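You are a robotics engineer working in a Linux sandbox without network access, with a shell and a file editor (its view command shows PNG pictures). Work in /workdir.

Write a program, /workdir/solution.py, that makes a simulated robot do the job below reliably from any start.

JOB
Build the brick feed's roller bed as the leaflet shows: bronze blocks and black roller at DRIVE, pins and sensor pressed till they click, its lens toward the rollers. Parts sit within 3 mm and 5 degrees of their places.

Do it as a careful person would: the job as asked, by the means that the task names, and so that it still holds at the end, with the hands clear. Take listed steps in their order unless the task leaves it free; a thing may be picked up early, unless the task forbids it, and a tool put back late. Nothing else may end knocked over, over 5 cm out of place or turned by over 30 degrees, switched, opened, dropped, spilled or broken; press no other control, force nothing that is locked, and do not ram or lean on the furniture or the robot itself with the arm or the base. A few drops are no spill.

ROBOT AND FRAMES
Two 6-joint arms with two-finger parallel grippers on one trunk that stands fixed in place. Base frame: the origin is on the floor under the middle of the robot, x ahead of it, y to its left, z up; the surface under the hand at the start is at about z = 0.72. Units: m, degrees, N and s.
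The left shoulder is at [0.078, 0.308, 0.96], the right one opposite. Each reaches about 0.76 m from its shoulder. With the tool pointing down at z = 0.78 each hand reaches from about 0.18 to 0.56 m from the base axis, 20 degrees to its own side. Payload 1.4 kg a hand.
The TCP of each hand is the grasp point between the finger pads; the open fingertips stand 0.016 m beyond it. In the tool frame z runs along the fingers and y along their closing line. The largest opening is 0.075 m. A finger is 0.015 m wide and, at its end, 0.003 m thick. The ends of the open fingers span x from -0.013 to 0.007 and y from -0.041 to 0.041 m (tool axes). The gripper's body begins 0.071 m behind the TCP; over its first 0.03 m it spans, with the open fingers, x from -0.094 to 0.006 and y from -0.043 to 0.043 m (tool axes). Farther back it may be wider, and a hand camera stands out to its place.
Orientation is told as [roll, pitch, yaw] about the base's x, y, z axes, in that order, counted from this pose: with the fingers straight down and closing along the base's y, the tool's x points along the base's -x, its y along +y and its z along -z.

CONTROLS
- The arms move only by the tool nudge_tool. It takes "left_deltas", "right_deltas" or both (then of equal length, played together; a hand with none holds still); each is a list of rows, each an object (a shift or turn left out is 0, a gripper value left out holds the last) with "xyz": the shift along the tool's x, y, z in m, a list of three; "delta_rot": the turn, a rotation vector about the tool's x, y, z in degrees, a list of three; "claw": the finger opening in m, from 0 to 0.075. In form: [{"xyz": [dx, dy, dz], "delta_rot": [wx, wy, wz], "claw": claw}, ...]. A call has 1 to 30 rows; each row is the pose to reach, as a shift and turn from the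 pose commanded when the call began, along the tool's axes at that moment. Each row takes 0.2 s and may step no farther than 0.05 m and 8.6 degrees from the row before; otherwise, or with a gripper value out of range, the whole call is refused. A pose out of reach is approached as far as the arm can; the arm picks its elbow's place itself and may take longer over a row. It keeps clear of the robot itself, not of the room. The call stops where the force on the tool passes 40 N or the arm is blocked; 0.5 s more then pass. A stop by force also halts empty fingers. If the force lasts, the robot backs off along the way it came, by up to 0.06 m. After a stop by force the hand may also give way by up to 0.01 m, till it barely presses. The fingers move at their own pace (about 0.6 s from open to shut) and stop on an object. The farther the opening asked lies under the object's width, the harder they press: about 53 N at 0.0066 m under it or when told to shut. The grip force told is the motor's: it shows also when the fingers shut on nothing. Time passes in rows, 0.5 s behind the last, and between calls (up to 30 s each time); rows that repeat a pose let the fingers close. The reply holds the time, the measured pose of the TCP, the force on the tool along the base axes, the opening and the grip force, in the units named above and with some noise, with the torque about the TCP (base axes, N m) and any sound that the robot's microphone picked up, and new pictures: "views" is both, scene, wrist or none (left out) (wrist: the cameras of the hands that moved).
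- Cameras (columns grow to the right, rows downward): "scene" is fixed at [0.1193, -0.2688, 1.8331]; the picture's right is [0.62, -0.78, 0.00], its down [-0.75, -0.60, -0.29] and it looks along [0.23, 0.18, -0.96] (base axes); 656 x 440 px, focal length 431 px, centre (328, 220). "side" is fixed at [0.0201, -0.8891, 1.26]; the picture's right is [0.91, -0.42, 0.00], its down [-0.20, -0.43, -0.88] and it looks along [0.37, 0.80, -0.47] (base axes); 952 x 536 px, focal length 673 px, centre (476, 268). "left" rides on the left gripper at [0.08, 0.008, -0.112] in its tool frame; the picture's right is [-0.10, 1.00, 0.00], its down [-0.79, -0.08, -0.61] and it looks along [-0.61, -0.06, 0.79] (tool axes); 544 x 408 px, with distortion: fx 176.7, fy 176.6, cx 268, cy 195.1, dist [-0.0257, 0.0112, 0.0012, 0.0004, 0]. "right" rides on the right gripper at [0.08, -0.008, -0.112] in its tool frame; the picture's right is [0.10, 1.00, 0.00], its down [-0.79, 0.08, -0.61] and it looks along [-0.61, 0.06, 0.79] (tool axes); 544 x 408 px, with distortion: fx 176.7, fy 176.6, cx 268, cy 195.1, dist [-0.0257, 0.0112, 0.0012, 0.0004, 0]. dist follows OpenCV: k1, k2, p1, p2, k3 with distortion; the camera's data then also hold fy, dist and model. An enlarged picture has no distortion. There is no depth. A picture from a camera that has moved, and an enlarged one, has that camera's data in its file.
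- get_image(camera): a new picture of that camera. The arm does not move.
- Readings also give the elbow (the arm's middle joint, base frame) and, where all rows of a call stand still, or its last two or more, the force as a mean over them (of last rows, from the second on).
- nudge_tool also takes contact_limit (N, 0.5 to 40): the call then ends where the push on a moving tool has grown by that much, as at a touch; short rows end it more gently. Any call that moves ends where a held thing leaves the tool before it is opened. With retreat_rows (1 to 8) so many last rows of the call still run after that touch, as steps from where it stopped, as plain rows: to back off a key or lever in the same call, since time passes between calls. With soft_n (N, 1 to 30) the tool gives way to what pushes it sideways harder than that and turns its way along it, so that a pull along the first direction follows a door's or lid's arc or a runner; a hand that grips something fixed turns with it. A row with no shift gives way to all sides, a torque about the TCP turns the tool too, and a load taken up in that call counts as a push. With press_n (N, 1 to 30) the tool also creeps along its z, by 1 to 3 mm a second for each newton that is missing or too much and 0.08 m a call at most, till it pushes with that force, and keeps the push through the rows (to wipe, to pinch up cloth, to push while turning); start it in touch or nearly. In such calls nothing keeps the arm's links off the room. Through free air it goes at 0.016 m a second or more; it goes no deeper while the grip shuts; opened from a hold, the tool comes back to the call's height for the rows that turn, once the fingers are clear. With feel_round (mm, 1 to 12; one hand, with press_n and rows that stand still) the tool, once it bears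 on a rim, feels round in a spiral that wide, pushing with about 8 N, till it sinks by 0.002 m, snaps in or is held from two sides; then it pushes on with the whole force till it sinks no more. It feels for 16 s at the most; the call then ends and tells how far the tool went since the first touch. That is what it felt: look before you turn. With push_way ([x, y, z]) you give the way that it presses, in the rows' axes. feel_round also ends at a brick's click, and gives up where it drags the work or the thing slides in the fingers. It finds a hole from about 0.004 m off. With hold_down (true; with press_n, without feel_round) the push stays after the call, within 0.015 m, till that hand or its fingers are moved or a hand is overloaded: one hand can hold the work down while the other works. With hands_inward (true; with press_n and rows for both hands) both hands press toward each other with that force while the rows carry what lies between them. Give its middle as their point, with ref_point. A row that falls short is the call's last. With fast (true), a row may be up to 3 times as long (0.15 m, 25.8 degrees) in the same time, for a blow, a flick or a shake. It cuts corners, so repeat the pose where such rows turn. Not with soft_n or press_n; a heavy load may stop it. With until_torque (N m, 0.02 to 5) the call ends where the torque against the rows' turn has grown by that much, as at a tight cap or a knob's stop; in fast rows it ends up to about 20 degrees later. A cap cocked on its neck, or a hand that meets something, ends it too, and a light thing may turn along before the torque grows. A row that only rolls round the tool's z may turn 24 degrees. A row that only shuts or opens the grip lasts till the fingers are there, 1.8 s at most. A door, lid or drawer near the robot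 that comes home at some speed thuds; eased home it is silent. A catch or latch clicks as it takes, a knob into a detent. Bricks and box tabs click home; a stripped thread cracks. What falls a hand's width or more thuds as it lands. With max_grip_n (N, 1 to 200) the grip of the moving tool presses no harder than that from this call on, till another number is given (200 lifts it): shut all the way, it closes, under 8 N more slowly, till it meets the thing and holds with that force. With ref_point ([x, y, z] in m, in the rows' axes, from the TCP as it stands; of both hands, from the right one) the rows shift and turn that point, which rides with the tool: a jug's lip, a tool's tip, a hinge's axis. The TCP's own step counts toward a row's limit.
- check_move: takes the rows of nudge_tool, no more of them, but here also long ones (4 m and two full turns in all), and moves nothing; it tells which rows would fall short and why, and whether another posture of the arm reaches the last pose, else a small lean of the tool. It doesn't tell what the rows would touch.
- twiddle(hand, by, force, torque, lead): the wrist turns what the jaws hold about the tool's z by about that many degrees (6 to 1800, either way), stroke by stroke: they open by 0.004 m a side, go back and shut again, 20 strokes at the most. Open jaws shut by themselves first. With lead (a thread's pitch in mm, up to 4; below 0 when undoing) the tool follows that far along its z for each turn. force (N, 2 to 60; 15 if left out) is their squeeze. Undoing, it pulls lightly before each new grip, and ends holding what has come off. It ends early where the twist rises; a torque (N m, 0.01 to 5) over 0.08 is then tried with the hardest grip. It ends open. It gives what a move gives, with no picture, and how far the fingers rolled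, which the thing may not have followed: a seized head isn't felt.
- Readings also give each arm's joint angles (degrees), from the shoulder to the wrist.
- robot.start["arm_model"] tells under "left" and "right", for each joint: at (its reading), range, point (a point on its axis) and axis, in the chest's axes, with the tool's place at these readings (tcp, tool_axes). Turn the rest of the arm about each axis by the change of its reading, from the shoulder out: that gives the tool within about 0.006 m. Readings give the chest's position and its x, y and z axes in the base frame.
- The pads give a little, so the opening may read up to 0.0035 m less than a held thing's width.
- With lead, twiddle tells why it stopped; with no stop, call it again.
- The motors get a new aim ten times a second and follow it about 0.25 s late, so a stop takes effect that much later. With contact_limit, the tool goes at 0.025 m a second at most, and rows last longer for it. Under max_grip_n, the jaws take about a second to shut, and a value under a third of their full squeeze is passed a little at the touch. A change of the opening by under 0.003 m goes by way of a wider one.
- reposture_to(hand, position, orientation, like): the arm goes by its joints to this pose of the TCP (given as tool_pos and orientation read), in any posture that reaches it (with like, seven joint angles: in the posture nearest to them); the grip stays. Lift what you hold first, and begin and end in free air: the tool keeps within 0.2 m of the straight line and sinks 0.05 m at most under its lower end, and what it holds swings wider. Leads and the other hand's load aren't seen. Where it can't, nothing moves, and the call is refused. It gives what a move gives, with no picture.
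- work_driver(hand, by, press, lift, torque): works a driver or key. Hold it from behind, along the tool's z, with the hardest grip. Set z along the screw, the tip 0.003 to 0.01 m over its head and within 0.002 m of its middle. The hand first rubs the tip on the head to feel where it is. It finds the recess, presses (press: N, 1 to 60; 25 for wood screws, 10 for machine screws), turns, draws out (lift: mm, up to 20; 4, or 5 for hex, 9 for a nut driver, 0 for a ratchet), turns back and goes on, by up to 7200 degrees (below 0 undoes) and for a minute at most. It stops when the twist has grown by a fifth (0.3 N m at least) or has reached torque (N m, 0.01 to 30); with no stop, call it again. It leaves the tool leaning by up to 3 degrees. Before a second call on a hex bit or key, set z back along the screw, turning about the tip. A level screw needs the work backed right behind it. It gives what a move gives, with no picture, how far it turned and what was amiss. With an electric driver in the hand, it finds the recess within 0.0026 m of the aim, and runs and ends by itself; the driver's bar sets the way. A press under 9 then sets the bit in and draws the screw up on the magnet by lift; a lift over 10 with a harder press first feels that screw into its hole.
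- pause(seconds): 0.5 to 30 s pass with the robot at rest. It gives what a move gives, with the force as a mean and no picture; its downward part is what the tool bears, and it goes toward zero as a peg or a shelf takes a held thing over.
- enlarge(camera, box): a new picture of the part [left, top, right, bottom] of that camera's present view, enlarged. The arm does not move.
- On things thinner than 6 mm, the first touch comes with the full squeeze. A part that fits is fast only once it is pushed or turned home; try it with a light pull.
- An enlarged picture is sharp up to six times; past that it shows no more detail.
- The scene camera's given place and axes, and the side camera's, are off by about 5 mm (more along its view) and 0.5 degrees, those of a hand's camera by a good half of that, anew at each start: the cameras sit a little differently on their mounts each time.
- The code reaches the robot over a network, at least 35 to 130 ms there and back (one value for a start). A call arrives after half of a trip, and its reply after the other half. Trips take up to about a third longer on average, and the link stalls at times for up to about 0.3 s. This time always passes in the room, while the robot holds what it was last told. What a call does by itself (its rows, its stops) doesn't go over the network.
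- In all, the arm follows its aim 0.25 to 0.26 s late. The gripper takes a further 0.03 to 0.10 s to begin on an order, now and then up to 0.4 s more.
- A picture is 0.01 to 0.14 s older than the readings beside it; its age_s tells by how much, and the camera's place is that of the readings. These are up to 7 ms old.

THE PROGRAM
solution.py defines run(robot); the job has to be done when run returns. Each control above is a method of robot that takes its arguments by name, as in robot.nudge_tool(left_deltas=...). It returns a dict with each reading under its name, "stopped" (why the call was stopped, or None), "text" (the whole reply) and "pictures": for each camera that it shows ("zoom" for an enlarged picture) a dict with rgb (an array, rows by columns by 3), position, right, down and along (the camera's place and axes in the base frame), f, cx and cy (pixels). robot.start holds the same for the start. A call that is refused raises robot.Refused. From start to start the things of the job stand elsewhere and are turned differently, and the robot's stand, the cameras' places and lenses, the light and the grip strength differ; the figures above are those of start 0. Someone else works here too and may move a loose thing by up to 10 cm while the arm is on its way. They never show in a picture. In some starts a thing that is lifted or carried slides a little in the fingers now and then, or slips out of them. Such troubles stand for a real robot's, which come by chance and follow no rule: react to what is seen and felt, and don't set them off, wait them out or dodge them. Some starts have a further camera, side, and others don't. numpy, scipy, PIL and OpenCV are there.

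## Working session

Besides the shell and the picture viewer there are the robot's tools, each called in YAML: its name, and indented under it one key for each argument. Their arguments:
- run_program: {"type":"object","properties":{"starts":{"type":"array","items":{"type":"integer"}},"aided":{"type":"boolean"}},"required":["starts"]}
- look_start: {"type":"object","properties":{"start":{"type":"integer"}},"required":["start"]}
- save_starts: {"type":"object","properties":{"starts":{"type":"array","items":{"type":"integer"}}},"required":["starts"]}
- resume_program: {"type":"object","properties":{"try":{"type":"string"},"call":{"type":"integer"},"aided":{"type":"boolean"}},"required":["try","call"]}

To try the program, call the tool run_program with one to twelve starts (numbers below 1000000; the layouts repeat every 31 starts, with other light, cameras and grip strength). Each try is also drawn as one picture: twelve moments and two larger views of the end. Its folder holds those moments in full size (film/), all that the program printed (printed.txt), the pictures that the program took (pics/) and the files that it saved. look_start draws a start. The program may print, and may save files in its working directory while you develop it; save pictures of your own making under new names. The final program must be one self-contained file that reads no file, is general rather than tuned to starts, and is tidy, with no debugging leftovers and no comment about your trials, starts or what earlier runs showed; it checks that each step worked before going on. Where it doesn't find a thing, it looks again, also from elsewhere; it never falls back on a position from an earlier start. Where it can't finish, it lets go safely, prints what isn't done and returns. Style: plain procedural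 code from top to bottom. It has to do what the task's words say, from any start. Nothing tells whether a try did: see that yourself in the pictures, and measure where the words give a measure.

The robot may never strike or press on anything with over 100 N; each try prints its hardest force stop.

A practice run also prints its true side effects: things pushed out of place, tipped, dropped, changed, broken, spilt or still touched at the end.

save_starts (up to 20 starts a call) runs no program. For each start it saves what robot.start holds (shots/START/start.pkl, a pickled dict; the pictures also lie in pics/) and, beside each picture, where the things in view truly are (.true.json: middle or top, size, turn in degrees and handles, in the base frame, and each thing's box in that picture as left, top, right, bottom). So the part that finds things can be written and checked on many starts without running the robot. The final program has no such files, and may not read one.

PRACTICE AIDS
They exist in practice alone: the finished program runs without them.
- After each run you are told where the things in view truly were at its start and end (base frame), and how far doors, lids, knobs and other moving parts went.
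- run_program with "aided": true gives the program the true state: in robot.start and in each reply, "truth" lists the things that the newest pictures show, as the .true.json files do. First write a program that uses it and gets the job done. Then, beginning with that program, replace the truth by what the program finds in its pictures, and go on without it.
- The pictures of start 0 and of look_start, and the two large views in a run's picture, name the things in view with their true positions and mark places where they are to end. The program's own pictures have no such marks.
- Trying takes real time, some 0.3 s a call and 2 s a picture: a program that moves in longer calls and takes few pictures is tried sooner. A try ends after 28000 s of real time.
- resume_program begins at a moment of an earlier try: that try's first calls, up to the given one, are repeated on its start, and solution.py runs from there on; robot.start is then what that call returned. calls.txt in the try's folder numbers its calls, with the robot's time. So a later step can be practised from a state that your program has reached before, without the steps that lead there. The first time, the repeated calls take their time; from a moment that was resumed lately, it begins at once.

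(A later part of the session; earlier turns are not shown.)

```bash
cd /workdir && cat src/survey.py src/room.py
```

```text
# ------------------------------------------------------------------ finding things in a view

AREA = box((100, 980), (-640, 480), (1000 * BENCH,)) * MM
WORLD = {"things": [], "built": [], "bench colour": {}, "shunned": [], "mirages": [], "snapped": False}


def silhouette(view, things, grow=0):
    mask = np.zeros(view["rgb"].shape[:2], np.uint8)
    for shape, T in things:
        for piece in shape["pieces"]:
            points = carry(T, piece)
            if ((points - view["T"][:3, 3]) @ view["T"][:3, 2]).min() > 0.01:
                cv2.fillConvexPoly(mask, cv2.convexHull(np.round(16 * project(view, points)).astype(np.int32)), 1, shift=4)
    return grown(mask, grow)


def disc(radius):
    return cv2.getStructuringElement(cv2.MORPH_ELLIPSE, (2 * int(round(radius)) + 1,) * 2)


def grown(mask, radius):
    return cv2.dilate(mask.astype(np.uint8), disc(radius)) > 0


def pixels_per_mm(view, point):
    return view["f"][0] * MM / max((point - view["T"][:3, 3]) @ view["T"][:3, 2], 0.05)


def bench_scale(view):
    return pixels_per_mm(view, on_level(view, np.array(view["rgb"].shape[1::-1]) / 2, BENCH))


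def over_bench(view):
    """The pixels that look at the work area."""
    h, w = view["rgb"].shape[:2]
    spots, eye = on_level(view, 4 * np.indices((w // 4, h // 4)).T + 2, BENCH), view["T"][:3, 3]
    inside = ((spots[..., :2] > AREA.min(0)[:2]) & (spots[..., :2] < (WORLD["wall"], AREA[:, 1].max()))).all(2) & ((spots - eye) @ view["T"][:3, 2] > 0)
    inside[inside] = ~hidden(eye, spots[inside], [(PLATFORM, np.eye(4))])
    return cv2.resize(inside.astype(np.uint8), (w, h), interpolation=cv2.INTER_NEAREST) > 0


def crop(view, shape, T, margin):
    """The part of a view round a shape, with a margin in millimetres."""
    uv, border = project(view, corners_of(shape, T)), margin * pixels_per_mm(view, T[:3, 3]) + 8
    h, w = view["rgb"].shape[:2]
    (x0, y0), (x1, y1) = np.clip(uv.min(0) - border, 0, (w - 16, h - 16)).astype(int), np.clip(uv.max(0) + border, 16, (w, h)).astype(int)
    return dict(view, rgb=view["rgb"][y0:max(y1, y0 + 16), x0:max(x1, x0 + 16)], c=view["c"] - (x0, y0), memo={})


def smooth_patches(view):
    """Labels of the patches that no edge crosses; 0 marks the edges."""
    slope = 0
    for channel in cv2.split(view["rgb"]):
        image = cv2.GaussianBlur(tones({"rgb": channel, "memo": {}}), (0, 0), 1.0)
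        slope = np.maximum(slope, cv2.magnitude(cv2.Sobel(image, cv2.CV_32F, 1, 0), cv2.Sobel(image, cv2.CV_32F, 0, 1)) / 8)
    edges = (slope > max(0.8, 3 * np.median(slope[slope > 0]))).astype(np.uint8)
    return cv2.connectedComponents(1 - cv2.morphologyEx(edges, cv2.MORPH_CLOSE, disc(2)), connectivity=4)[1]


def local_mean(values, mask, radius):
    """The mean of the masked values round each pixel."""
    share, total = (cv2.GaussianBlur(a[::8, ::8].astype(np.float32), (0, 0), radius / 8) for a in (mask, mask * values))
    return cv2.resize((total + 1e-4 * np.median(values)) / (share + 1e-4), values.shape[::-1])


def colour_masks(view, camera):
    """Which pixels have which colour, judged against the green of the bench. Glare counts as bench."""
    if "masks" not in view["memo"]:
        patches = smooth_patches(view)
        u, light, v = (np.log(cv2.GaussianBlur(channel.astype(np.float32), (0, 0), 0.8) + 8) for channel in cv2.split(view["rgb"]))
        u, v, light = u - light, v - light, (u + light + v) / 3
        if camera not in WORLD["bench colour"]:
            green = (u < -0.03) & (v < -0.03) & (light > 3)
            WORLD["bench colour"][camera] = np.median(u[green]), np.median(v[green])
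        u, v = u - WORLD["bench colour"][camera][0], v - WORLD["bench colour"][camera][1]
        green = (np.abs(u) < 0.065) & (v > -0.14) & (v < 0.08)
        sizes = np.bincount(patches.ravel())
        greenness = np.bincount(patches[green], minlength=len(sizes)) / np.maximum(sizes, 1)
        light -= local_mean(light, green, 80)
        bench = green | (patches > 0) & (greenness > 0.15)[patches] & (u < 0.25) & ((light > (-0.15 if camera == "scene" else 0.6)) | (u < 0.1))
        plain = ~bench & (u > 0) & (u < 0.25) & (v > -0.06) & (v < 0.27)
        view["memo"]["masks"] = {
            "bench": bench, "shade": (np.abs(u - local_mean(u, bench, 30)) < 0.08) & (v > -0.14) & (v < 0.08),
            "steel": plain, "frame": plain & (v > 0.1) & (light > -0.3), "black": plain & (light < -0.15),
            "grey": plain & (u > 0.11) & (v > 0.08) | (light < -0.6) & (u < 0.25) & (v > -0.06),
            "white": plain & (u > 0.1) & ((v < 0.095) & (light > -0.5) | (view["rgb"].min(2) > 215)),
            "wood": (u > 0.23) & (u < 0.55) & (v < 0.01) & (v > -0.36), "red": (u > 0.4) & (v > -0.1),
            "yellow": (u > 0.18) & (u < 0.42) & (v < -0.38), "bronze": (u > 0.22) & (u < 0.75) & (v < -0.3), "cloth": (u > 0.62) & (v < -0.3)}
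    return view["memo"]["masks"]


def find_frame(view, masks):
    """The frame's pose as the view tells it, or None."""
    cells = np.stack(np.meshgrid(np.arange(0.25, 0.85, 0.005), np.arange(-0.5, 0.45, 0.005), [BENCH + 0.03], indexing="ij"), -1)[:, :, 0]
    grey = sample(masks["frame"].astype(np.float32), project(view, cells))
    x, y = np.mgrid[-40:41, -40:41] * 5.0
    tries = []
    for yaw in range(-90, 90, 6):
        a, b = np.abs(x * np.cos(yaw * DEG) + y * np.sin(yaw * DEG)), np.abs(y * np.cos(yaw * DEG) - x * np.sin(yaw * DEG))
        fit = cv2.filter2D(grey, -1, 2.0 * ((a < 78) & (b < 135)) - ((a < 100) & (b < 157)), borderType=cv2.BORDER_CONSTANT)
        tries.append((fit.max(), yaw, cells.reshape(-1, 3)[fit.argmax()]))
    _, yaw, middle = max(tries, key=lambda t: t[0])
    T = pose((*middle[:2], BENCH)) @ turn(EZ, yaw)
    view = crop(view, FRAME, T, 70)
    found = [locate(view, FRAME, T @ turn(EZ, flip), spread_of(7, (0.5, 0.5, 3)), rounds=4) for flip in (0, 180)]
    T, _, share = max(found, key=lambda f: f[2])
    return T if share > 0.6 else None


def find_wall(view, masks):
    """How far ahead of the robot the bench ends."""
    spots = np.stack(np.meshgrid(np.arange(0.6, 1.0, 0.002), np.arange(-0.6, 0.48, 0.02), [BENCH]), -1)[:, :, 0]
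    uv = project(view, spots)
    return np.percentile((spots[..., 0] * sample(masks["bench"].astype(np.uint8), uv) * in_view(view, uv)).max(1), 88) - 4 * MM


def stencil(view, kind, T, window, scale):
    """For each colour of a kind, where it shows in a scaled window of the view."""
    low, size = window
    names = sorted(set(kind["colours"]))
    labels = np.zeros(size[::-1], np.uint8)
    pieces = [carry(T, piece) for piece in kind["shape"]["pieces"]]
    for k in np.argsort([-np.linalg.norm(piece.mean(0) - view["T"][:3, 3]) for piece in pieces]):
        hull = cv2.convexHull(np.round(16 * ((project(view, pieces[k]) - low) * scale - 0.5)).astype(np.int32))
        cv2.fillConvexPoly(labels, hull, names.index(kind["colours"][k]) + 1, shift=4)
    return {name: (labels == k + 1).astype(np.float32) for k, name in enumerate(names)}


def match_rests(view, votes, kind, seed):
    """For each way of resting, the pose near the pixel seed whose outline covers most of the right colours."""
    shape = kind["shape"]
    middle = on_level(view, seed, BENCH + kind["half"] * MM)
    reach = (shape["radius"] + np.linalg.norm(shape["middle"])) / MM
    per_mm = pixels_per_mm(view, middle)
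    step = max(0.8, reach / 50)
    scale, half, play = 1 / (step * per_mm), int(1.3 * reach / step), int(0.75 * reach / step)
    to_window = np.array([[scale, 0, half + play - 0.5 - scale * seed[0]], [0, scale, half + play - 0.5 - scale * seed[1]]])
    gain = {name: cv2.warpAffine(votes[name], to_window, (2 * (half + play),) * 2).astype(np.float32) - 1 for name in kind["colours"]}
    best = []
    for rest in kind["rests"]:
        tries = []
        for yaw in np.arange(0, 360 if len(set(kind["colours"])) > 1 or shape is BLOCK else 180, min(10.0, 300 / reach)):
            T = resting(shape, pose(middle) @ turn(EZ, yaw) @ rest, BENCH + 0.7 * kind.get("stand", 0) * MM)
            T[:3, 3] = on_level(view, seed, T[2, 3])
            drawn = stencil(view, kind, T, (seed - half / scale, (2 * half,) * 2), scale)
            fit = sum(cv2.matchTemplate(gain[name], drawn[name], cv2.TM_CCORR) * (1 + 3 * (name != kind["colours"][0]) * (name != "steel"))
                      for name in drawn)
            T[:3, 3] = on_level(view, seed + (np.array(cv2.minMaxLoc(fit)[3]) - play) / scale, T[2, 3])
            tries.append((fit.max(), fit.max() / sum(d.sum() for d in drawn.values()), T))
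        best.append(max(tries, key=lambda t: t[0]))
    return [(gained / max(b[0] for b in best), filled, T) for gained, filled, T in best if filled > 0.25]


def sinking(shape, T, others):
    """How many millimetres deep points all over a shape are in the bench or in other things."""
    points = carry(T, shape["pieces"][0] if shape is PIN else shape["points"][::1 + len(shape["points"]) // 500])
    near = [(other, at) for other, at in others if np.linalg.norm(carry(at, other["middle"]) - T[:3, 3]) < other["radius"] + shape["radius"] + 0.02]
    return -np.min([points[:, 2] - BENCH + 1.5 * MM] + [depth_in(other, carry(inverse(at), points)).min(1) for other, at in near], 0) / MM


def set_down(view, shape, T, others):
    """Slides a pose along the line of sight until the shape lies on something; None if nothing would hold it."""
    way = view["T"][:3, 3] - T[:3, 3]

    def sunk(lift):
        return sinking(shape, pose(way / way[2] * lift * MM) @ T, others).max() > 2

    lift = next((lift for lift in range(0, 90, 1 + (shape["radius"] > 0.05)) if not sunk(lift)), 0)
    return pose(way / way[2] * (lift + 2 * (lift > 0)) * MM) @ T if sunk(lift - 12) else None


def leanings(view, shape, T):
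    """The poses of a long part that show on the same line of the picture as T, and the covariance that spans them."""
    normal = unit(np.cross(T[:3, 0], view["T"][:3, 3] - T[:3, 3]))
    spread = ray_spread(view, T, 2, 10, 2, 2) + spread_in(np.outer(*[np.r_[0, 0, 0, normal * 10 * DEG]] * 2), pose(T[:3, 3]), T)
    poses = [turned(T, normal, tilt) for tilt in (12, -12, 24, -24, 40, -40)]
    for P in poses:
        P[:] = P @ turn(EX, -np.arctan2(P[2, 1], P[2, 2]) / DEG)
        P[:3, 3] = on_level(view, project(view, T[:3, 3]), resting(shape, P, BENCH)[2, 3])
    return poses, spread


def ray_spread(view, T, aside, along, tilt, yaw):
    """The covariance of a pose that is less sure along the line of sight (millimetres and degrees)."""
    way = np.r_[unit(view["T"][:3, 3] - T[:3, 3]), 0, 0, 0] * along * MM
    return spread_in(spread_of((aside, aside, 0.5), (tilt, tilt, yaw)) + np.outer(way, way), pose(T[:3, 3]), T)


def fit_at(view, votes, name, seed, others):
    """The thing of a kind that best explains the view near the pixel seed, or None."""
    kind, fits = KINDS[name], []
    shape, reach = kind["shape"], kind["shape"]["radius"] / MM
    for gained, filled, T in match_rests(view, votes, kind, seed):
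        askew = np.abs(T[2, :3]).max() < 0.99
        usual = 0.06 * (T[2, 2] > 0.9) * (shape is not PIN) - 0.04 * askew
        T = set_down(view, shape, T, others) if gained > 0.7 else None
        if T is None:
            continue
        near = crop(view, shape, T, 25)
        spread = ray_spread(view, T, max(1.5, reach / 30), 1 + 0.4 * kind.get("stand", 0) + 2 * askew, 1 + 7 * askew, min(6, 200 / reach))
        ways = [(*locate(near, shape, T, spread, others, 1 + (reach > 60))[::2], 0)]
        aloft = int(T[2, 3] > BENCH + 0.028)
        if "stand" in kind and filled > 0.35 and (ways[0][1] < 0.7 or aloft):
            poses, doubt = leanings(view, shape, T)
            poses = [P for P in [T] + [set_down(view, shape, P, others) for P in poses] if P is not None and P[2, 3] < T[2, 3] + 0.03]
            ways = ways[aloft:] + [(*locate(near, shape, P, spread / 2 + doubt / 4, others)[::2], doubt) for P in poses]
        for T, share, doubt in ways:
            sure = share + kind.get("faint", 0) + 0.5 * min(filled, 0.8)
            fits.append((share + 0.5 * gained + usual - 0.12 * np.any(doubt), {"kind": name, "shape": shape, "T": T, "doubt": doubt, "sure": sure}))
    return max(fits, key=lambda f: f[0])[1] if fits else None


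def find_kind(view, votes, name, count, others, least):
    """Up to count things of a kind, the surest first. For each colour the pixels vote 2 if they have it, 0 if not and 1 if they can't tell."""
    kind, found = KINDS[name], []
    per_mm = bench_scale(view)
    size = int(1.3 * kind["half"] * per_mm) | 1
    length = int(max(size, kind["shape"]["radius"] / MM * per_mm)) | 1
    colour = (votes[kind["colours"][0]] == 2).astype(np.float32)
    dense = cv2.blur(colour, (size, size))
    merit = (dense > 0.5) * (2 + 3 * dense + 2 * cv2.blur(colour, (length, length)) - 6 * cv2.blur(colour, (4 * length, 4 * length)))
    for _ in range(count + 20):
        _, top, _, seed = cv2.minMaxLoc(merit)
        if top <= 0 or sum(thing["sure"] > 1.15 for thing in found) >= count:
            break
        cv2.circle(merit, seed, max(size, length // 3), 0, -1)
        thing = fit_at(view, votes, name, np.array(seed, float), others + solids(found))
        if thing and thing["sure"] > least:
            found.append(thing)
            covered = silhouette(view, solids([thing]), per_mm)
            merit[covered] = 0
            for vote in votes.values():
                vote[covered] = 0
    return sorted(found, key=lambda thing: -thing["sure"])[:count]


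def large_areas(view, masks, blind):
    """The pixels of the leaflets and of cloth."""
    per_mm = bench_scale(view) / 2
    areas, inside = [], over_bench(view)
    for mask, least, sides in ((masks["white"] & inside, 30, 4), (masks["cloth"], 15, 8)):
        small = cv2.morphologyEx((mask & ~blind)[::2, ::2].astype(np.uint8), cv2.MORPH_CLOSE, disc(2 * per_mm))
        cv2.drawContours(small, cv2.findContours(small, cv2.RETR_EXTERNAL, cv2.CHAIN_APPROX_SIMPLE)[0], -1, 1, -1)
        whole = np.zeros_like(small)
        for contour in cv2.findContours(cv2.morphologyEx(small, cv2.MORPH_OPEN, disc(least * per_mm)), cv2.RETR_EXTERNAL, cv2.CHAIN_APPROX_SIMPLE)[0]:
            hull = cv2.convexHull(contour)
            simple = [cv2.approxPolyN(hull, n) for n in range(sides, min(len(hull), 9))]
            cv2.fillConvexPoly(whole, next((p for p in simple if cv2.contourArea(p) < 1.03 * cv2.contourArea(hull)), hull), 1)
        areas.append(cv2.resize(cv2.dilate(whole, disc(1)), mask.shape[::-1], interpolation=cv2.INTER_NEAREST) > 0)
    return areas


def taken_pixels(view, things, colour):
    """Where known parts show something that could be taken for a colour."""
    like = {"red": ["red"], "yellow": ["yellow", "bronze"], "bronze": ["yellow", "bronze"]}.get(colour)
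    pieces = [({"pieces": [piece]}, thing["T"]) for thing in things if thing["kind"] not in ("frame", "holder")
              for piece, own in zip(thing["shape"]["pieces"], KINDS[thing["kind"]]["colours"]) if not like or own in like]
    return silhouette(view, pieces, 2)


def find_things(view, camera, wanted, known, blind):
    """The wanted things {kind: count} in a view, apart from the known ones, from mirages and from the blind pixels."""
    masks = colour_masks(view, camera)
    paper, cloth = large_areas(view, masks, blind)
    free = over_bench(view) & ~(blind | paper | cloth)
    framed = silhouette(view, solids(of_kind(known, "frame") if camera != "scene" else []), 2)
    found = []
    for bleed, (name, count) in itertools.product((0, 6), wanted.items()):
        count -= sum(thing["kind"] == name for thing in found)
        if count > 0:
            real, votes = free & ~silhouette(view, solids(of_kind(WORLD["mirages"], name)), 2), {}
            for key in set(KINDS[name]["colours"]):
                taken = taken_pixels(view, known + found, key)
                shows = masks[key] & real & ~taken & ~(framed & (key in ("steel", "black", "grey") and not bleed))
                shows |= grown(shows, bleed * bench_scale(view)) & real & ~taken & ~masks["bench"]
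                votes[key] = 2 * shows.astype(np.uint8) + (taken & masks[key] | (taken | blind) & (bleed > 0))
            found += find_kind(view, votes, name, count, solids(known + found), 1.0 if bleed else 0.78)
    return found


# ------------------------------------------------------------------ the hand's shape and the room it has

FINGER = [np.array([(x, y, z) for z, far, thick in rows for x in (7, far) for y in (0.5, 0.5 + thick)], float)
          for rows in (((16, -6, 2.7), (-11.5, -35, 7.5)), ((-11.5, -35, 7.5), (-32, -55, 16)), ((-32, -55, 16), (-47, -100, 23), (-66, -100, 25)))]
PALM = [box((-104, 14), (-54, 54), (-94, -62)), rod([(-205, 42), (-94, 42)], at=(-44, 0, 0), sides=10),
        box((-135, -44), (-45, 45), (-215, -135)), box((0, 80), (-14, 14), (-135, -112))]
CAMERA = carry(turn(EY, -38), box(*[(-15.5, 15.5)] * 3)) + (88, 0, -121)
GRID_CORNER, GRID_SIZE = np.array([0.0, -0.85]), (1000, 1700)
MARGINS = (-2, 0, 1.5, 3, 5, 8)


def skin(piece, spacing):
    """Points on the edges and faces of a convex piece, its corners first."""
    rng, points = np.random.default_rng(0), [piece * MM, make_shape([piece], step=spacing)["points"]]
    for a, b, c in piece[ConvexHull(piece).simplices]:
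        count = int(np.linalg.norm(np.cross(b - a, c - a)) / (5 * spacing ** 2))
        points.append(rng.dirichlet((1, 1, 1), count) @ np.array([a, b, c]) * MM)
    return np.vstack(points)


FINGER_SKIN = np.vstack([skin(piece, spacing) for piece, spacing in zip(FINGER, (4, 8, 14))])
BODY_SKIN = {hand: np.vstack([skin(piece, 22) for piece in PALM] + [skin(CAMERA + 8.5 * side * EY, 10)]) for hand, side in SIDE.items()}


def hand_points(hand, width):
    finger = FINGER_SKIN + EY * width / 2 * MM
    return np.vstack([finger, finger * (1, -1, 1), BODY_SKIN[hand]])


def fingers_shape(width):
    return make_shape([(piece + EY * width / 2) * (1, side, 1) for piece in FINGER for side in (-1, 1)], edges=False)


def cells_of(points):
    return np.clip(((points[..., :2] - GRID_CORNER) / MM).astype(np.int32), 0, np.array(GRID_SIZE, np.int32) - 1)


def stamp(heights, shape, T):
    """Raises a height map (millimetres over the bench) to the top of a shape."""
    back = inverse(T)
    for piece, planes in zip(shape["pieces"], np.split(shape["planes"], shape["first"][1:])):
        cells = cells_of(carry(T, piece))
        window = tuple(slice(a, b + 1) for a, b in zip(cells.min(0), cells.max(0)))
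        xy = (np.moveaxis(np.mgrid[window], 0, -1) + 0.5) * MM + GRID_CORNER
        a, b, c, d = (planes @ back).T
        level = -(xy[..., :1] * a + xy[..., 1:] * b + d) / np.where(np.abs(c) < 1e-6, 1e-6, c)
        top, bottom = level[..., c > -1e-6].min(-1), level[..., c <= -1e-6].max(-1)
        heights[window] = np.maximum(heights[window], np.where(top >= bottom, (top - BENCH) / MM, 0))


def platform_edge():
    """How far the robot's platform reaches out over the bench."""
    return (170 + np.mean([arm["model"][15] for arm in ARMS.values()])) * MM


def obstacles(*but, platform=145):
    """Height maps (tenths of a millimetre) of all that stands on the bench, but for some things, grown by each of the margins."""
    heights = WORLD["ground"].copy()
    heights[:int(platform_edge() / MM)] = platform
    for thing in functools.reduce(without, [*but, *(arm["held"] for arm in ARMS.values())], WORLD["things"]):
        stamp(heights, thing["shape"], thing["T"])
    maps = np.empty((*GRID_SIZE, len(MARGINS)), np.int16)
    for k, margin in enumerate(MARGINS):
        wide = (cv2.dilate if margin > 0 else cv2.erode)(heights, disc(abs(margin)))
        maps[..., k] = 10 * np.where(wide > 0, wide + margin / 2, min(1, 1 + margin))
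    return maps


def headroom(maps, poses, points):
    """For each pose and each margin, how many millimetres the points stay above the obstacles."""
    out = []
    for chunk in np.array_split(np.float32(poses), 1 + len(poses) * len(points) // 100000):
        world = np.float32(points) @ chunk[:, :3, :3].transpose(0, 2, 1) + chunk[:, None, :3, 3]
        cells = cells_of(world)
        tops = np.int16((np.minimum(world[..., 2:], BENCH + 3) - BENCH) * (10 / MM))
        out.append((tops - maps[cells[..., 0], cells[..., 1]]).min(1) / 10)
    return np.vstack(out)
```

```bash
cd /workdir && cat src/survey.py | sed -n 1,400p | head -5; echo ......; cat src/scene.py; echo; ls runs | tail -15; ls runs/028_start20 | head; cat runs/028_start20/printed.txt
```

```text
# ------------------------------------------------------------------ finding things in a view

AREA = box((100, 980), (-640, 480), (1000 * BENCH,)) * MM
......


# ------------------------------------------------------------------ surveying the bench

def arm_pixels(view):
    """Where the arms and their platform stand in a view."""
    cube, pieces = box(*[(-1, 1)] * 3) * MM, list(PLATFORM["pieces"])
    for hand, side in SIDE.items():
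        q, tool = ARMS[hand]["q"] * DEG, true_pose(hand)
        out = np.array([np.cos(q[0]), -side * np.sin(q[0]), 0])
        shoulder = np.array([0.06, 0.3 * side, 0.96]) + 0.02 * out
        elbow = shoulder + UPPER_ARM * (np.sin(q[1]) * out + np.cos(q[1]) * EZ)
        links = [shoulder - 0.1 * EZ, elbow, carry(tool, (-0.044, 0, -0.24)), carry(tool, (-0.044, 0, -0.06))]
        pieces += [np.vstack([a + 65 * cube, b + 65 * cube]) for a, b in zip(links, links[1:])]
        pieces += [carry(tool, np.vstack([box((-10, 10), (-50, 50), (20,)), CAMERA]) * MM)]
    return silhouette(view, [({"pieces": pieces}, np.eye(4))])


def map_ground():
    """A height map of all that the last survey showed beside the known things: wood, cloth, leaflets and other work."""
    view, things = WORLD["overview"], WORLD["things"]
    masks, blind = colour_masks(view, "scene"), view["blind"]
    paper, cloth = large_areas(view, masks, blind)
    xy = (np.moveaxis(np.mgrid[:GRID_SIZE[0] // 2, :GRID_SIZE[1] // 2], 0, -1) * 2 + 1) * MM + GRID_CORNER

    def shown(mask, height):
        uv = project(view, np.dstack([xy, BENCH + np.broadcast_to(height, xy.shape[:2]) * MM]))
        return (sample(mask.astype(np.uint8), uv) > 0) & in_view(view, uv)

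    per_mm = pixels_per_mm(view, WORLD["frame"]["T"][:3, 3])
    view["known"] |= silhouette(view, solids(things), 2.5 * per_mm)
    rest = ~(masks["bench"] | masks["shade"] | grown(blind, 15 * per_mm) | paper | cloth | view["known"]) & view["rgb"].any(2) & over_bench(view)
    wood = cv2.morphologyEx((rest & masks["wood"]).astype(np.uint8), cv2.MORPH_OPEN, disc(per_mm)) > 0
    other = cv2.morphologyEx((rest & ~cv2.dilate(wood.astype(np.uint8), disc(3 * per_mm)).astype(bool)).astype(np.uint8), cv2.MORPH_OPEN, disc(4 * per_mm))
    low = WORLD.setdefault("bar stand", np.zeros(GRID_SIZE, np.float32))
    for thing in things:
        if thing["kind"] == "bar" and abs(thing["T"][2, 3] - BENCH - 13 * MM) < 3 * MM:
            stamp(low, make_shape([box((-135, 135), (-40, 40), (0, 1))], edges=False), thing["T"])
    heights = np.where(low[::2, ::2] > 0, 7.0 * shown(wood, 8), 20.0 * shown(wood, 16))
    for mask, height in ((other, 45), (cloth, 55)):
        heights = np.maximum(heights, height * (shown(mask, height / 3) | shown(mask, height)) * (low[::2, ::2] == 0))
    for contour in cv2.findContours(paper.astype(np.uint8), cv2.RETR_EXTERNAL, cv2.CHAIN_APPROX_SIMPLE)[0]:
        corners = on_level(view, cv2.approxPolyDP(cv2.convexHull(contour), 3, True)[:, 0], BENCH)[:, :2]
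        inward = (np.roll(corners, 1, 0) - corners) @ [[0, 1], [-1, 0]]
        inward *= np.sign(((corners.mean(0) - corners) * inward).sum(1))[:, None]
        front = np.argmax(inward[:, 0])
        slope = np.clip(1.7 * (xy - corners[front]) @ unit(inward[front]) / MM + 5, 0, 270)
        sheet = cv2.drawContours(np.zeros(paper.shape, np.uint8), [contour], 0, 1, -1)
        heights = np.maximum(heights, slope * np.maximum.accumulate(shown(sheet, slope), 0))
    heights[xy[..., 0] > WORLD["wall"] + 8 * MM] = 300
    WORLD["unseen"] = shown(blind | ~view["rgb"].any(2), 20) | ~shown(np.ones_like(blind), 20)
    WORLD["ground"] = cv2.resize(heights.astype(np.float32), GRID_SIZE[::-1], interpolation=cv2.INTER_NEAREST)


def scene_view(robot):
    """A sharp view of the work area, put together from enlarged pictures of the scene camera."""
    wide = make_view(robot.start["pictures"]["scene"])
    full = np.array(wide["rgb"].shape[1::-1])
    hull = cv2.convexHull(project(wide, AREA).astype(np.float32))
    low, high, size = np.maximum(hull.min((0, 1)), 0), np.minimum(hull.max((0, 1)), full), full / 4
    tiles = []
    for index in np.ndindex(*np.ceil((high - low) / (size - 3)).astype(int)):
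        a = np.clip(low + (size - 3) * index, 0, full - size)
        b = a + size
        if cv2.intersectConvexConvex(hull, np.float32([a, (b[0], a[1]), b, (a[0], b[1])]))[0] > 20:
            tiles.append(robot.enlarge(camera="scene", box=[int(v) for v in (*a, *b)])["pictures"]["zoom"])
    return stitch(tiles)


def bare_frame(view):
    """The pixels where the frame has the same blue tint as at the first survey, so that nothing lies on it."""
    red, blue = (np.log(cv2.GaussianBlur(view["rgb"][..., k].astype(np.float32), (0, 0), 1.5) + 8) for k in (0, 2))
    change = blue - red - WORLD.setdefault("first tint", np.float16(blue - red))
    covered = cv2.morphologyEx(((change < -0.025) | (change > 0.12)).astype(np.uint8), cv2.MORPH_OPEN, disc(2))
    return silhouette(view, [(FRAME, WORLD["frame"]["T"])], 2) & (cv2.morphologyEx(covered, cv2.MORPH_CLOSE, disc(4)) == 0)


def levelled(T):
    return pose((*T[:2, 3], BENCH)) @ turn(EZ, np.arctan2(T[1, 0], T[0, 0]) / DEG)


def spot_frame(robot, hand, view):
    """The frame's pose in the scene view, looked for where a hand's camera shows it; None if it isn't there."""
    drive(robot, hand, between(hand, ARMS[hand]["aim"], np.r_[25, PARKED[1:]]))
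    near = close_view(robot, hand, AREA.mean(0), 900)
    guess = find_frame(near, colour_masks(near, hand))
    drive(robot, hand, between(hand, ARMS[hand]["aim"], PARKED))
    if guess is None:
        return None
    seen, _, share = locate(crop(view, FRAME, guess, 120), FRAME, levelled(guess), spread_of((20, 20, 7), (0.5, 0.5, 4)), rounds=12)
    return seen if share > 0.5 else None


def survey(robot):
    """Finds the frame and every part that is not in its place yet."""
    for hand in SIDE:
        park(robot, hand)
    view = scene_view(robot)
    if "frame" not in WORLD:
        seen = find_frame(view, colour_masks(view, "scene"))
        for hand in SIDE:
            seen = spot_frame(robot, hand, view) if seen is None else seen
        if seen is None:
            raise Mishap("the frame is not in view")
        WORLD["frame"] = {"kind": "frame", "shape": FRAME, "T": levelled(seen)}
        WORLD["scene error"] = levelled(seen) @ inverse(seen)
    view["T"] = WORLD["scene error"] @ view["T"]
    view.update(blind=arm_pixels(view), known=False)
    WORLD.setdefault("wall", find_wall(view, colour_masks(view, "scene")))
    wanted = {name: kind["count"] - len(of_kind(WORLD["built"], name)) for name, kind in KINDS.items()}
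    found = find_things(view, "scene", wanted, [WORLD["frame"]] + WORLD["built"], view["blind"] | bare_frame(view))
    WORLD.update(things=[WORLD["frame"]] + found, overview=view)
    map_ground()


def calibrate(robot, hand):
    """Teaches an arm where it truly is by showing it the frame from several sides."""
    frame, foot = WORLD["frame"], np.array([0.06, 0.3 * SIDE[hand], BENCH])
    way = frame["T"][:3, 3] - foot
    further, seen = np.clip(np.linalg.norm(way) / MM - 560, -80, 60), 0
    for out, up, lean, roll, swing in ((340, 210, 0, 0, 0), (400, 160, 25, 35, -10), (300, 150, -10, -35, 10), (420, 140, 42, -15, 0)):
        travel(robot, hand, pose(foot) @ turn(EZ, np.arctan2(way[1], way[0]) / DEG + swing) @ shift(out + further, 0, up)
               @ turn(EY, -lean) @ turn(EZ, roll) @ pose(axes=DOWN))
        seen += sight(hand, close_view(robot, hand, carry(frame["T"], 0.03 * EZ), 420), frame, spread_of(0.1, 0.02), rounds=3 if seen else 8)
    if seen < 2:
        raise Mishap(f"the {hand} hand's camera does not find the frame")
    ARMS[hand]["calibrated"] = True


def bring_up(robot, hand):
    """Makes one arm the working one."""
    park(robot, "left" if hand == "right" else "right")
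    if not ARMS[hand].get("calibrated"):
        calibrate(robot, hand)


def search_near(robot, hand, name, point, size):
    """Looks round a point with a hand's camera for one more part of a kind, however it lies. True if there is one."""
    view = close_view(robot, hand, point, size)
    fingers = silhouette(view, [(fingers_shape(ARMS[hand]["width"]), true_pose(hand))], 3)
    labels = silhouette(view, [(LABELS, WORLD["frame"]["T"])], 5 * bench_scale(view)) & grown(colour_masks(view, hand)["yellow"], 2)
    found = [thing for thing in find_things(view, hand, {name: 1}, WORLD["things"] + WORLD["built"], fingers | labels)
             if thing["sure"] > 0.9 and not near_any(thing["T"], WORLD["things"][1:] + WORLD["built"], 12)]
    WORLD["things"] += found
    map_ground()
    return bool(found)


def search_bench(robot, name):
    """Goes over the bench with the hands' cameras until a part of a kind shows: under the platform, in front, and out to the wall."""
    for hand, side in SIDE.items():
        bring_up(robot, hand)
        for x, y, yaw, lean, ahead in ((0.33, 0.06, -130, 0, 0.24), (0.33, 0.04, 0, -15, 0.02), (0.45, 0.04, 0, 5, 0.12), (0.58, 0.16, -45, 30, 0.18),
                                       (0.6, 0.28, -15, 30, 0.2), (0.5, 0.3, 0, 10, 0.1), (0.33, 0.3, 0, -15, 0.02)):
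            facing = pose((x, y * side, BENCH)) @ turn(EZ, yaw * side)
            travel(robot, hand, facing @ shift(z=140) @ turn(EY, -lean) @ pose(axes=DOWN), 75)
            if search_near(robot, hand, name, carry(facing, ahead * EX), 450):
                return
    WORLD["mirages"] = []
    raise Mishap(f"a {name} is missing")

026_start41
027_start33
027_start38
027_start46
028_start20
028_start21
028_start22
028_start23
028_start24
028_start25
028_start26
028_start27
028_start28
028_start29
029_start20
calls.txt
film
film.png
pics
printed.txt
solution.py
Trying again: a sensor does not go in
Trying again: a sensor is not where it was
Trying again: a sensor can't be reached
Trying again: a sensor is not where it was
Trying again: a sensor can't be reached
Trying again: a sensor can't be reached
Trying again: a sensor can't be reached
Trying again: a sensor can't be reached
Trying again: a sensor can't be reached
Trying again: a sensor is not where it was
Trying again: the fingers missed a sensor
Not done: 1 x sensor
```

```bash
cd /workdir && cat pm.py && ls runs/028_start20/pics | grep png | awk -F_ '{print $1"_"$2}' | sed 's/.png//' | awk -F_ '$1>800' | tr '\n' ' ' | cut -c1-3000; echo; sed -n '845,900p' runs/028_start20/calls.txt | cut -c1-220
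```

```text
import sys
from PIL import Image, ImageDraw
import glob
d=sys.argv[1]; ids=sys.argv[2:]; W,H=480,360; C=4
im=Image.new('RGB',(W*C,H*((len(ids)+C-1)//C)))
    f=glob.glob('runs/%s/pics/%03d_*.png'%(d,int(i)))[0]
    p=Image.open(f).convert('RGB').resize((W,H)).point(lambda v:255*(v/255)**0.7); ImageDraw.Draw(p).text((4,4),f.split('/')[-1],fill=(255,0,255)); im.paste(p,(k%C*W,k//C*H))
im.save('x.png')
1002_zoom 1008_zoom 1009_zoom 1010_zoom 1011_zoom 1012_zoom 1013_zoom 1014_zoom 1015_zoom 1016_zoom 1017_zoom 1018_zoom 1019_zoom 1020_zoom 1021_zoom 1022_zoom 1023_zoom 1024_zoom 1027_zoom 1029_zoom 1032_zoom 1034_zoom 1040_zoom 1041_zoom 1042_zoom 1043_zoom 1044_zoom 1045_zoom 1046_zoom 1047_zoom 1048_zoom 1049_zoom 1050_zoom 1051_zoom 1052_zoom 1053_zoom 1054_zoom 1055_zoom 1056_zoom 1059_zoom 1061_zoom 1064_zoom 1066_zoom 1068_zoom 1070_zoom 1072_zoom 1076_zoom 1078_zoom 1080_zoom 1083_zoom 1089_zoom 1090_zoom 1091_zoom 1092_zoom 1093_zoom 1094_zoom 1095_zoom 1096_zoom 1097_zoom 1098_zoom 1099_zoom 1100_zoom 1101_zoom 1102_zoom 1103_zoom 1104_zoom 1105_zoom 1108_zoom 1110_zoom 1112_zoom 1114_zoom 1117_zoom 1119_zoom 1121_zoom 1125_zoom 1127_zoom 1129_zoom 1131_zoom 1137_zoom 1138_zoom 1139_zoom 1140_zoom 1141_zoom 1142_zoom 1143_zoom 1144_zoom 1145_zoom 1146_zoom 1147_zoom 1148_zoom 1149_zoom 1150_zoom 1151_zoom 1152_zoom 1153_zoom 1157_zoom 1159_zoom 1161_zoom 1163_zoom 1165_zoom 1167_zoom 1169_zoom 1173_zoom 1175_zoom 1178_zoom 1179_zoom 1185_zoom 1186_zoom 1187_zoom 1188_zoom 1189_zoom 1190_zoom 1191_zoom 1192_zoom 1193_zoom 1194_zoom 1195_zoom 1196_zoom 1197_zoom 1198_zoom 1199_zoom 1200_zoom 1201_zoom 1204_zoom 1206_zoom 1208_zoom 1210_zoom 1214_zoom 1216_zoom 818_zoom 821_zoom 829_zoom 830_zoom 831_zoom 832_zoom 833_zoom 834_zoom 835_zoom 836_zoom 837_zoom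 838_zoom 839_zoom 840_zoom 841_zoom 842_zoom 843_zoom 844_zoom 845_zoom 850_zoom 852_zoom 856_zoom 857_zoom 864_zoom 865_zoom 866_zoom 867_zoom 868_zoom 869_zoom 870_zoom 871_zoom 872_zoom 873_zoom 874_zoom 875_zoom 876_zoom 877_zoom 878_zoom 879_zoom 880_zoom 883_zoom 885_zoom 888_zoom 890_zoom 896_zoom 897_zoom 898_zoom 899_zoom 900_zoom 901_zoom 902_zoom 903_zoom 904_zoom 905_zoom 906_zoom 907_zoom 908_zoom 909_zoom 910_zoom 911_zoom 912_zoom 916_zoom 917_zoom 924_zoom 925_zoom 926_zoom 927_zoom 928_zoom 929_zoom 930_zoom 931_zoom 932_zoom 933_zoom 934_zoom 935_zoom 936_zoom 937_zoom 938_zoom 939_zoom 940_zoom 943_zoom 946_zoom 948_zoom 950_zoom 952_zoom 954_zoom 956_zoom 961_zoom 963_zoom 965_zoom 967_zoom 969_zoom 976_zoom 977_zoom 978_zoom 979_zoom 980_zoom 981_zoom 982_zoom 983_zoom 984_zoom 985_zoom 986_zoom 987_zoom 988_zoom 989_zoom 990_zoom 991_zoom 992_zoom 995_zoom 997_zoom 999_zoom 

845 1790.5 s enlarge
846 1790.5 s enlarge
847 1790.6 s enlarge
848 1790.7 s enlarge
849 1790.8 s enlarge
850 1790.9 s enlarge
851 1791.0 s enlarge
852 1791.1 s enlarge
853 1791.2 s enlarge
854 1791.3 s enlarge
855 1827.9 s nudge_tool
856 1830.1 s nudge_tool
857 1830.2 s enlarge
858 1831.4 s enlarge
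859 1862.2 s reposture_to
860 1863.4 s nudge_tool
861 1865.9 s nudge_tool
862 1866.7 s reposture_to
863 1873.5 s nudge_tool
864 1875.5 s nudge_tool
865 1875.6 s enlarge
866 1875.7 s enlarge
867 1875.8 s enlarge
868 1875.9 s enlarge
869 1876.0 s enlarge
870 1876.1 s enlarge
871 1876.2 s enlarge
872 1876.3 s enlarge
873 1876.4 s enlarge
874 1876.5 s enlarge
875 1876.6 s enlarge
876 1876.7 s enlarge
877 1876.8 s enlarge
878 1876.9 s enlarge
879 1877.0 s enlarge
880 1877.0 s enlarge
881 1877.1 s enlarge
882 1913.7 s nudge_tool
883 1916.5 s nudge_tool
884 1916.6 s enlarge
885 1953.2 s nudge_tool
886 1953.2 s enlarge
887 1984.9 s nudge_tool
888 1985.0 s enlarge
889 1992.2 s nudge_tool
890 1992.3 s enlarge
891 2024.2 s nudge_tool
892 2024.2 s enlarge
893 2028.4 s nudge_tool
894 2028.5 s enlarge
895 2032.7 s nudge_tool
896 2032.8 s enlarge
897 2054.7 s nudge_tool
898 2061.6 s nudge_tool
899 2064.2 s nudge_tool
900 2064.3 s enlarge
```

```bash
cd /workdir && python pm.py 028_start20 818 821 850 852 856 857 883 885 888 890 916 917 && cp x.png xa.png && python pm.py 028_start20 943 946 948 950 952 954 956 1173 1175 1178 1179 1216
```

```text
(no output)
```

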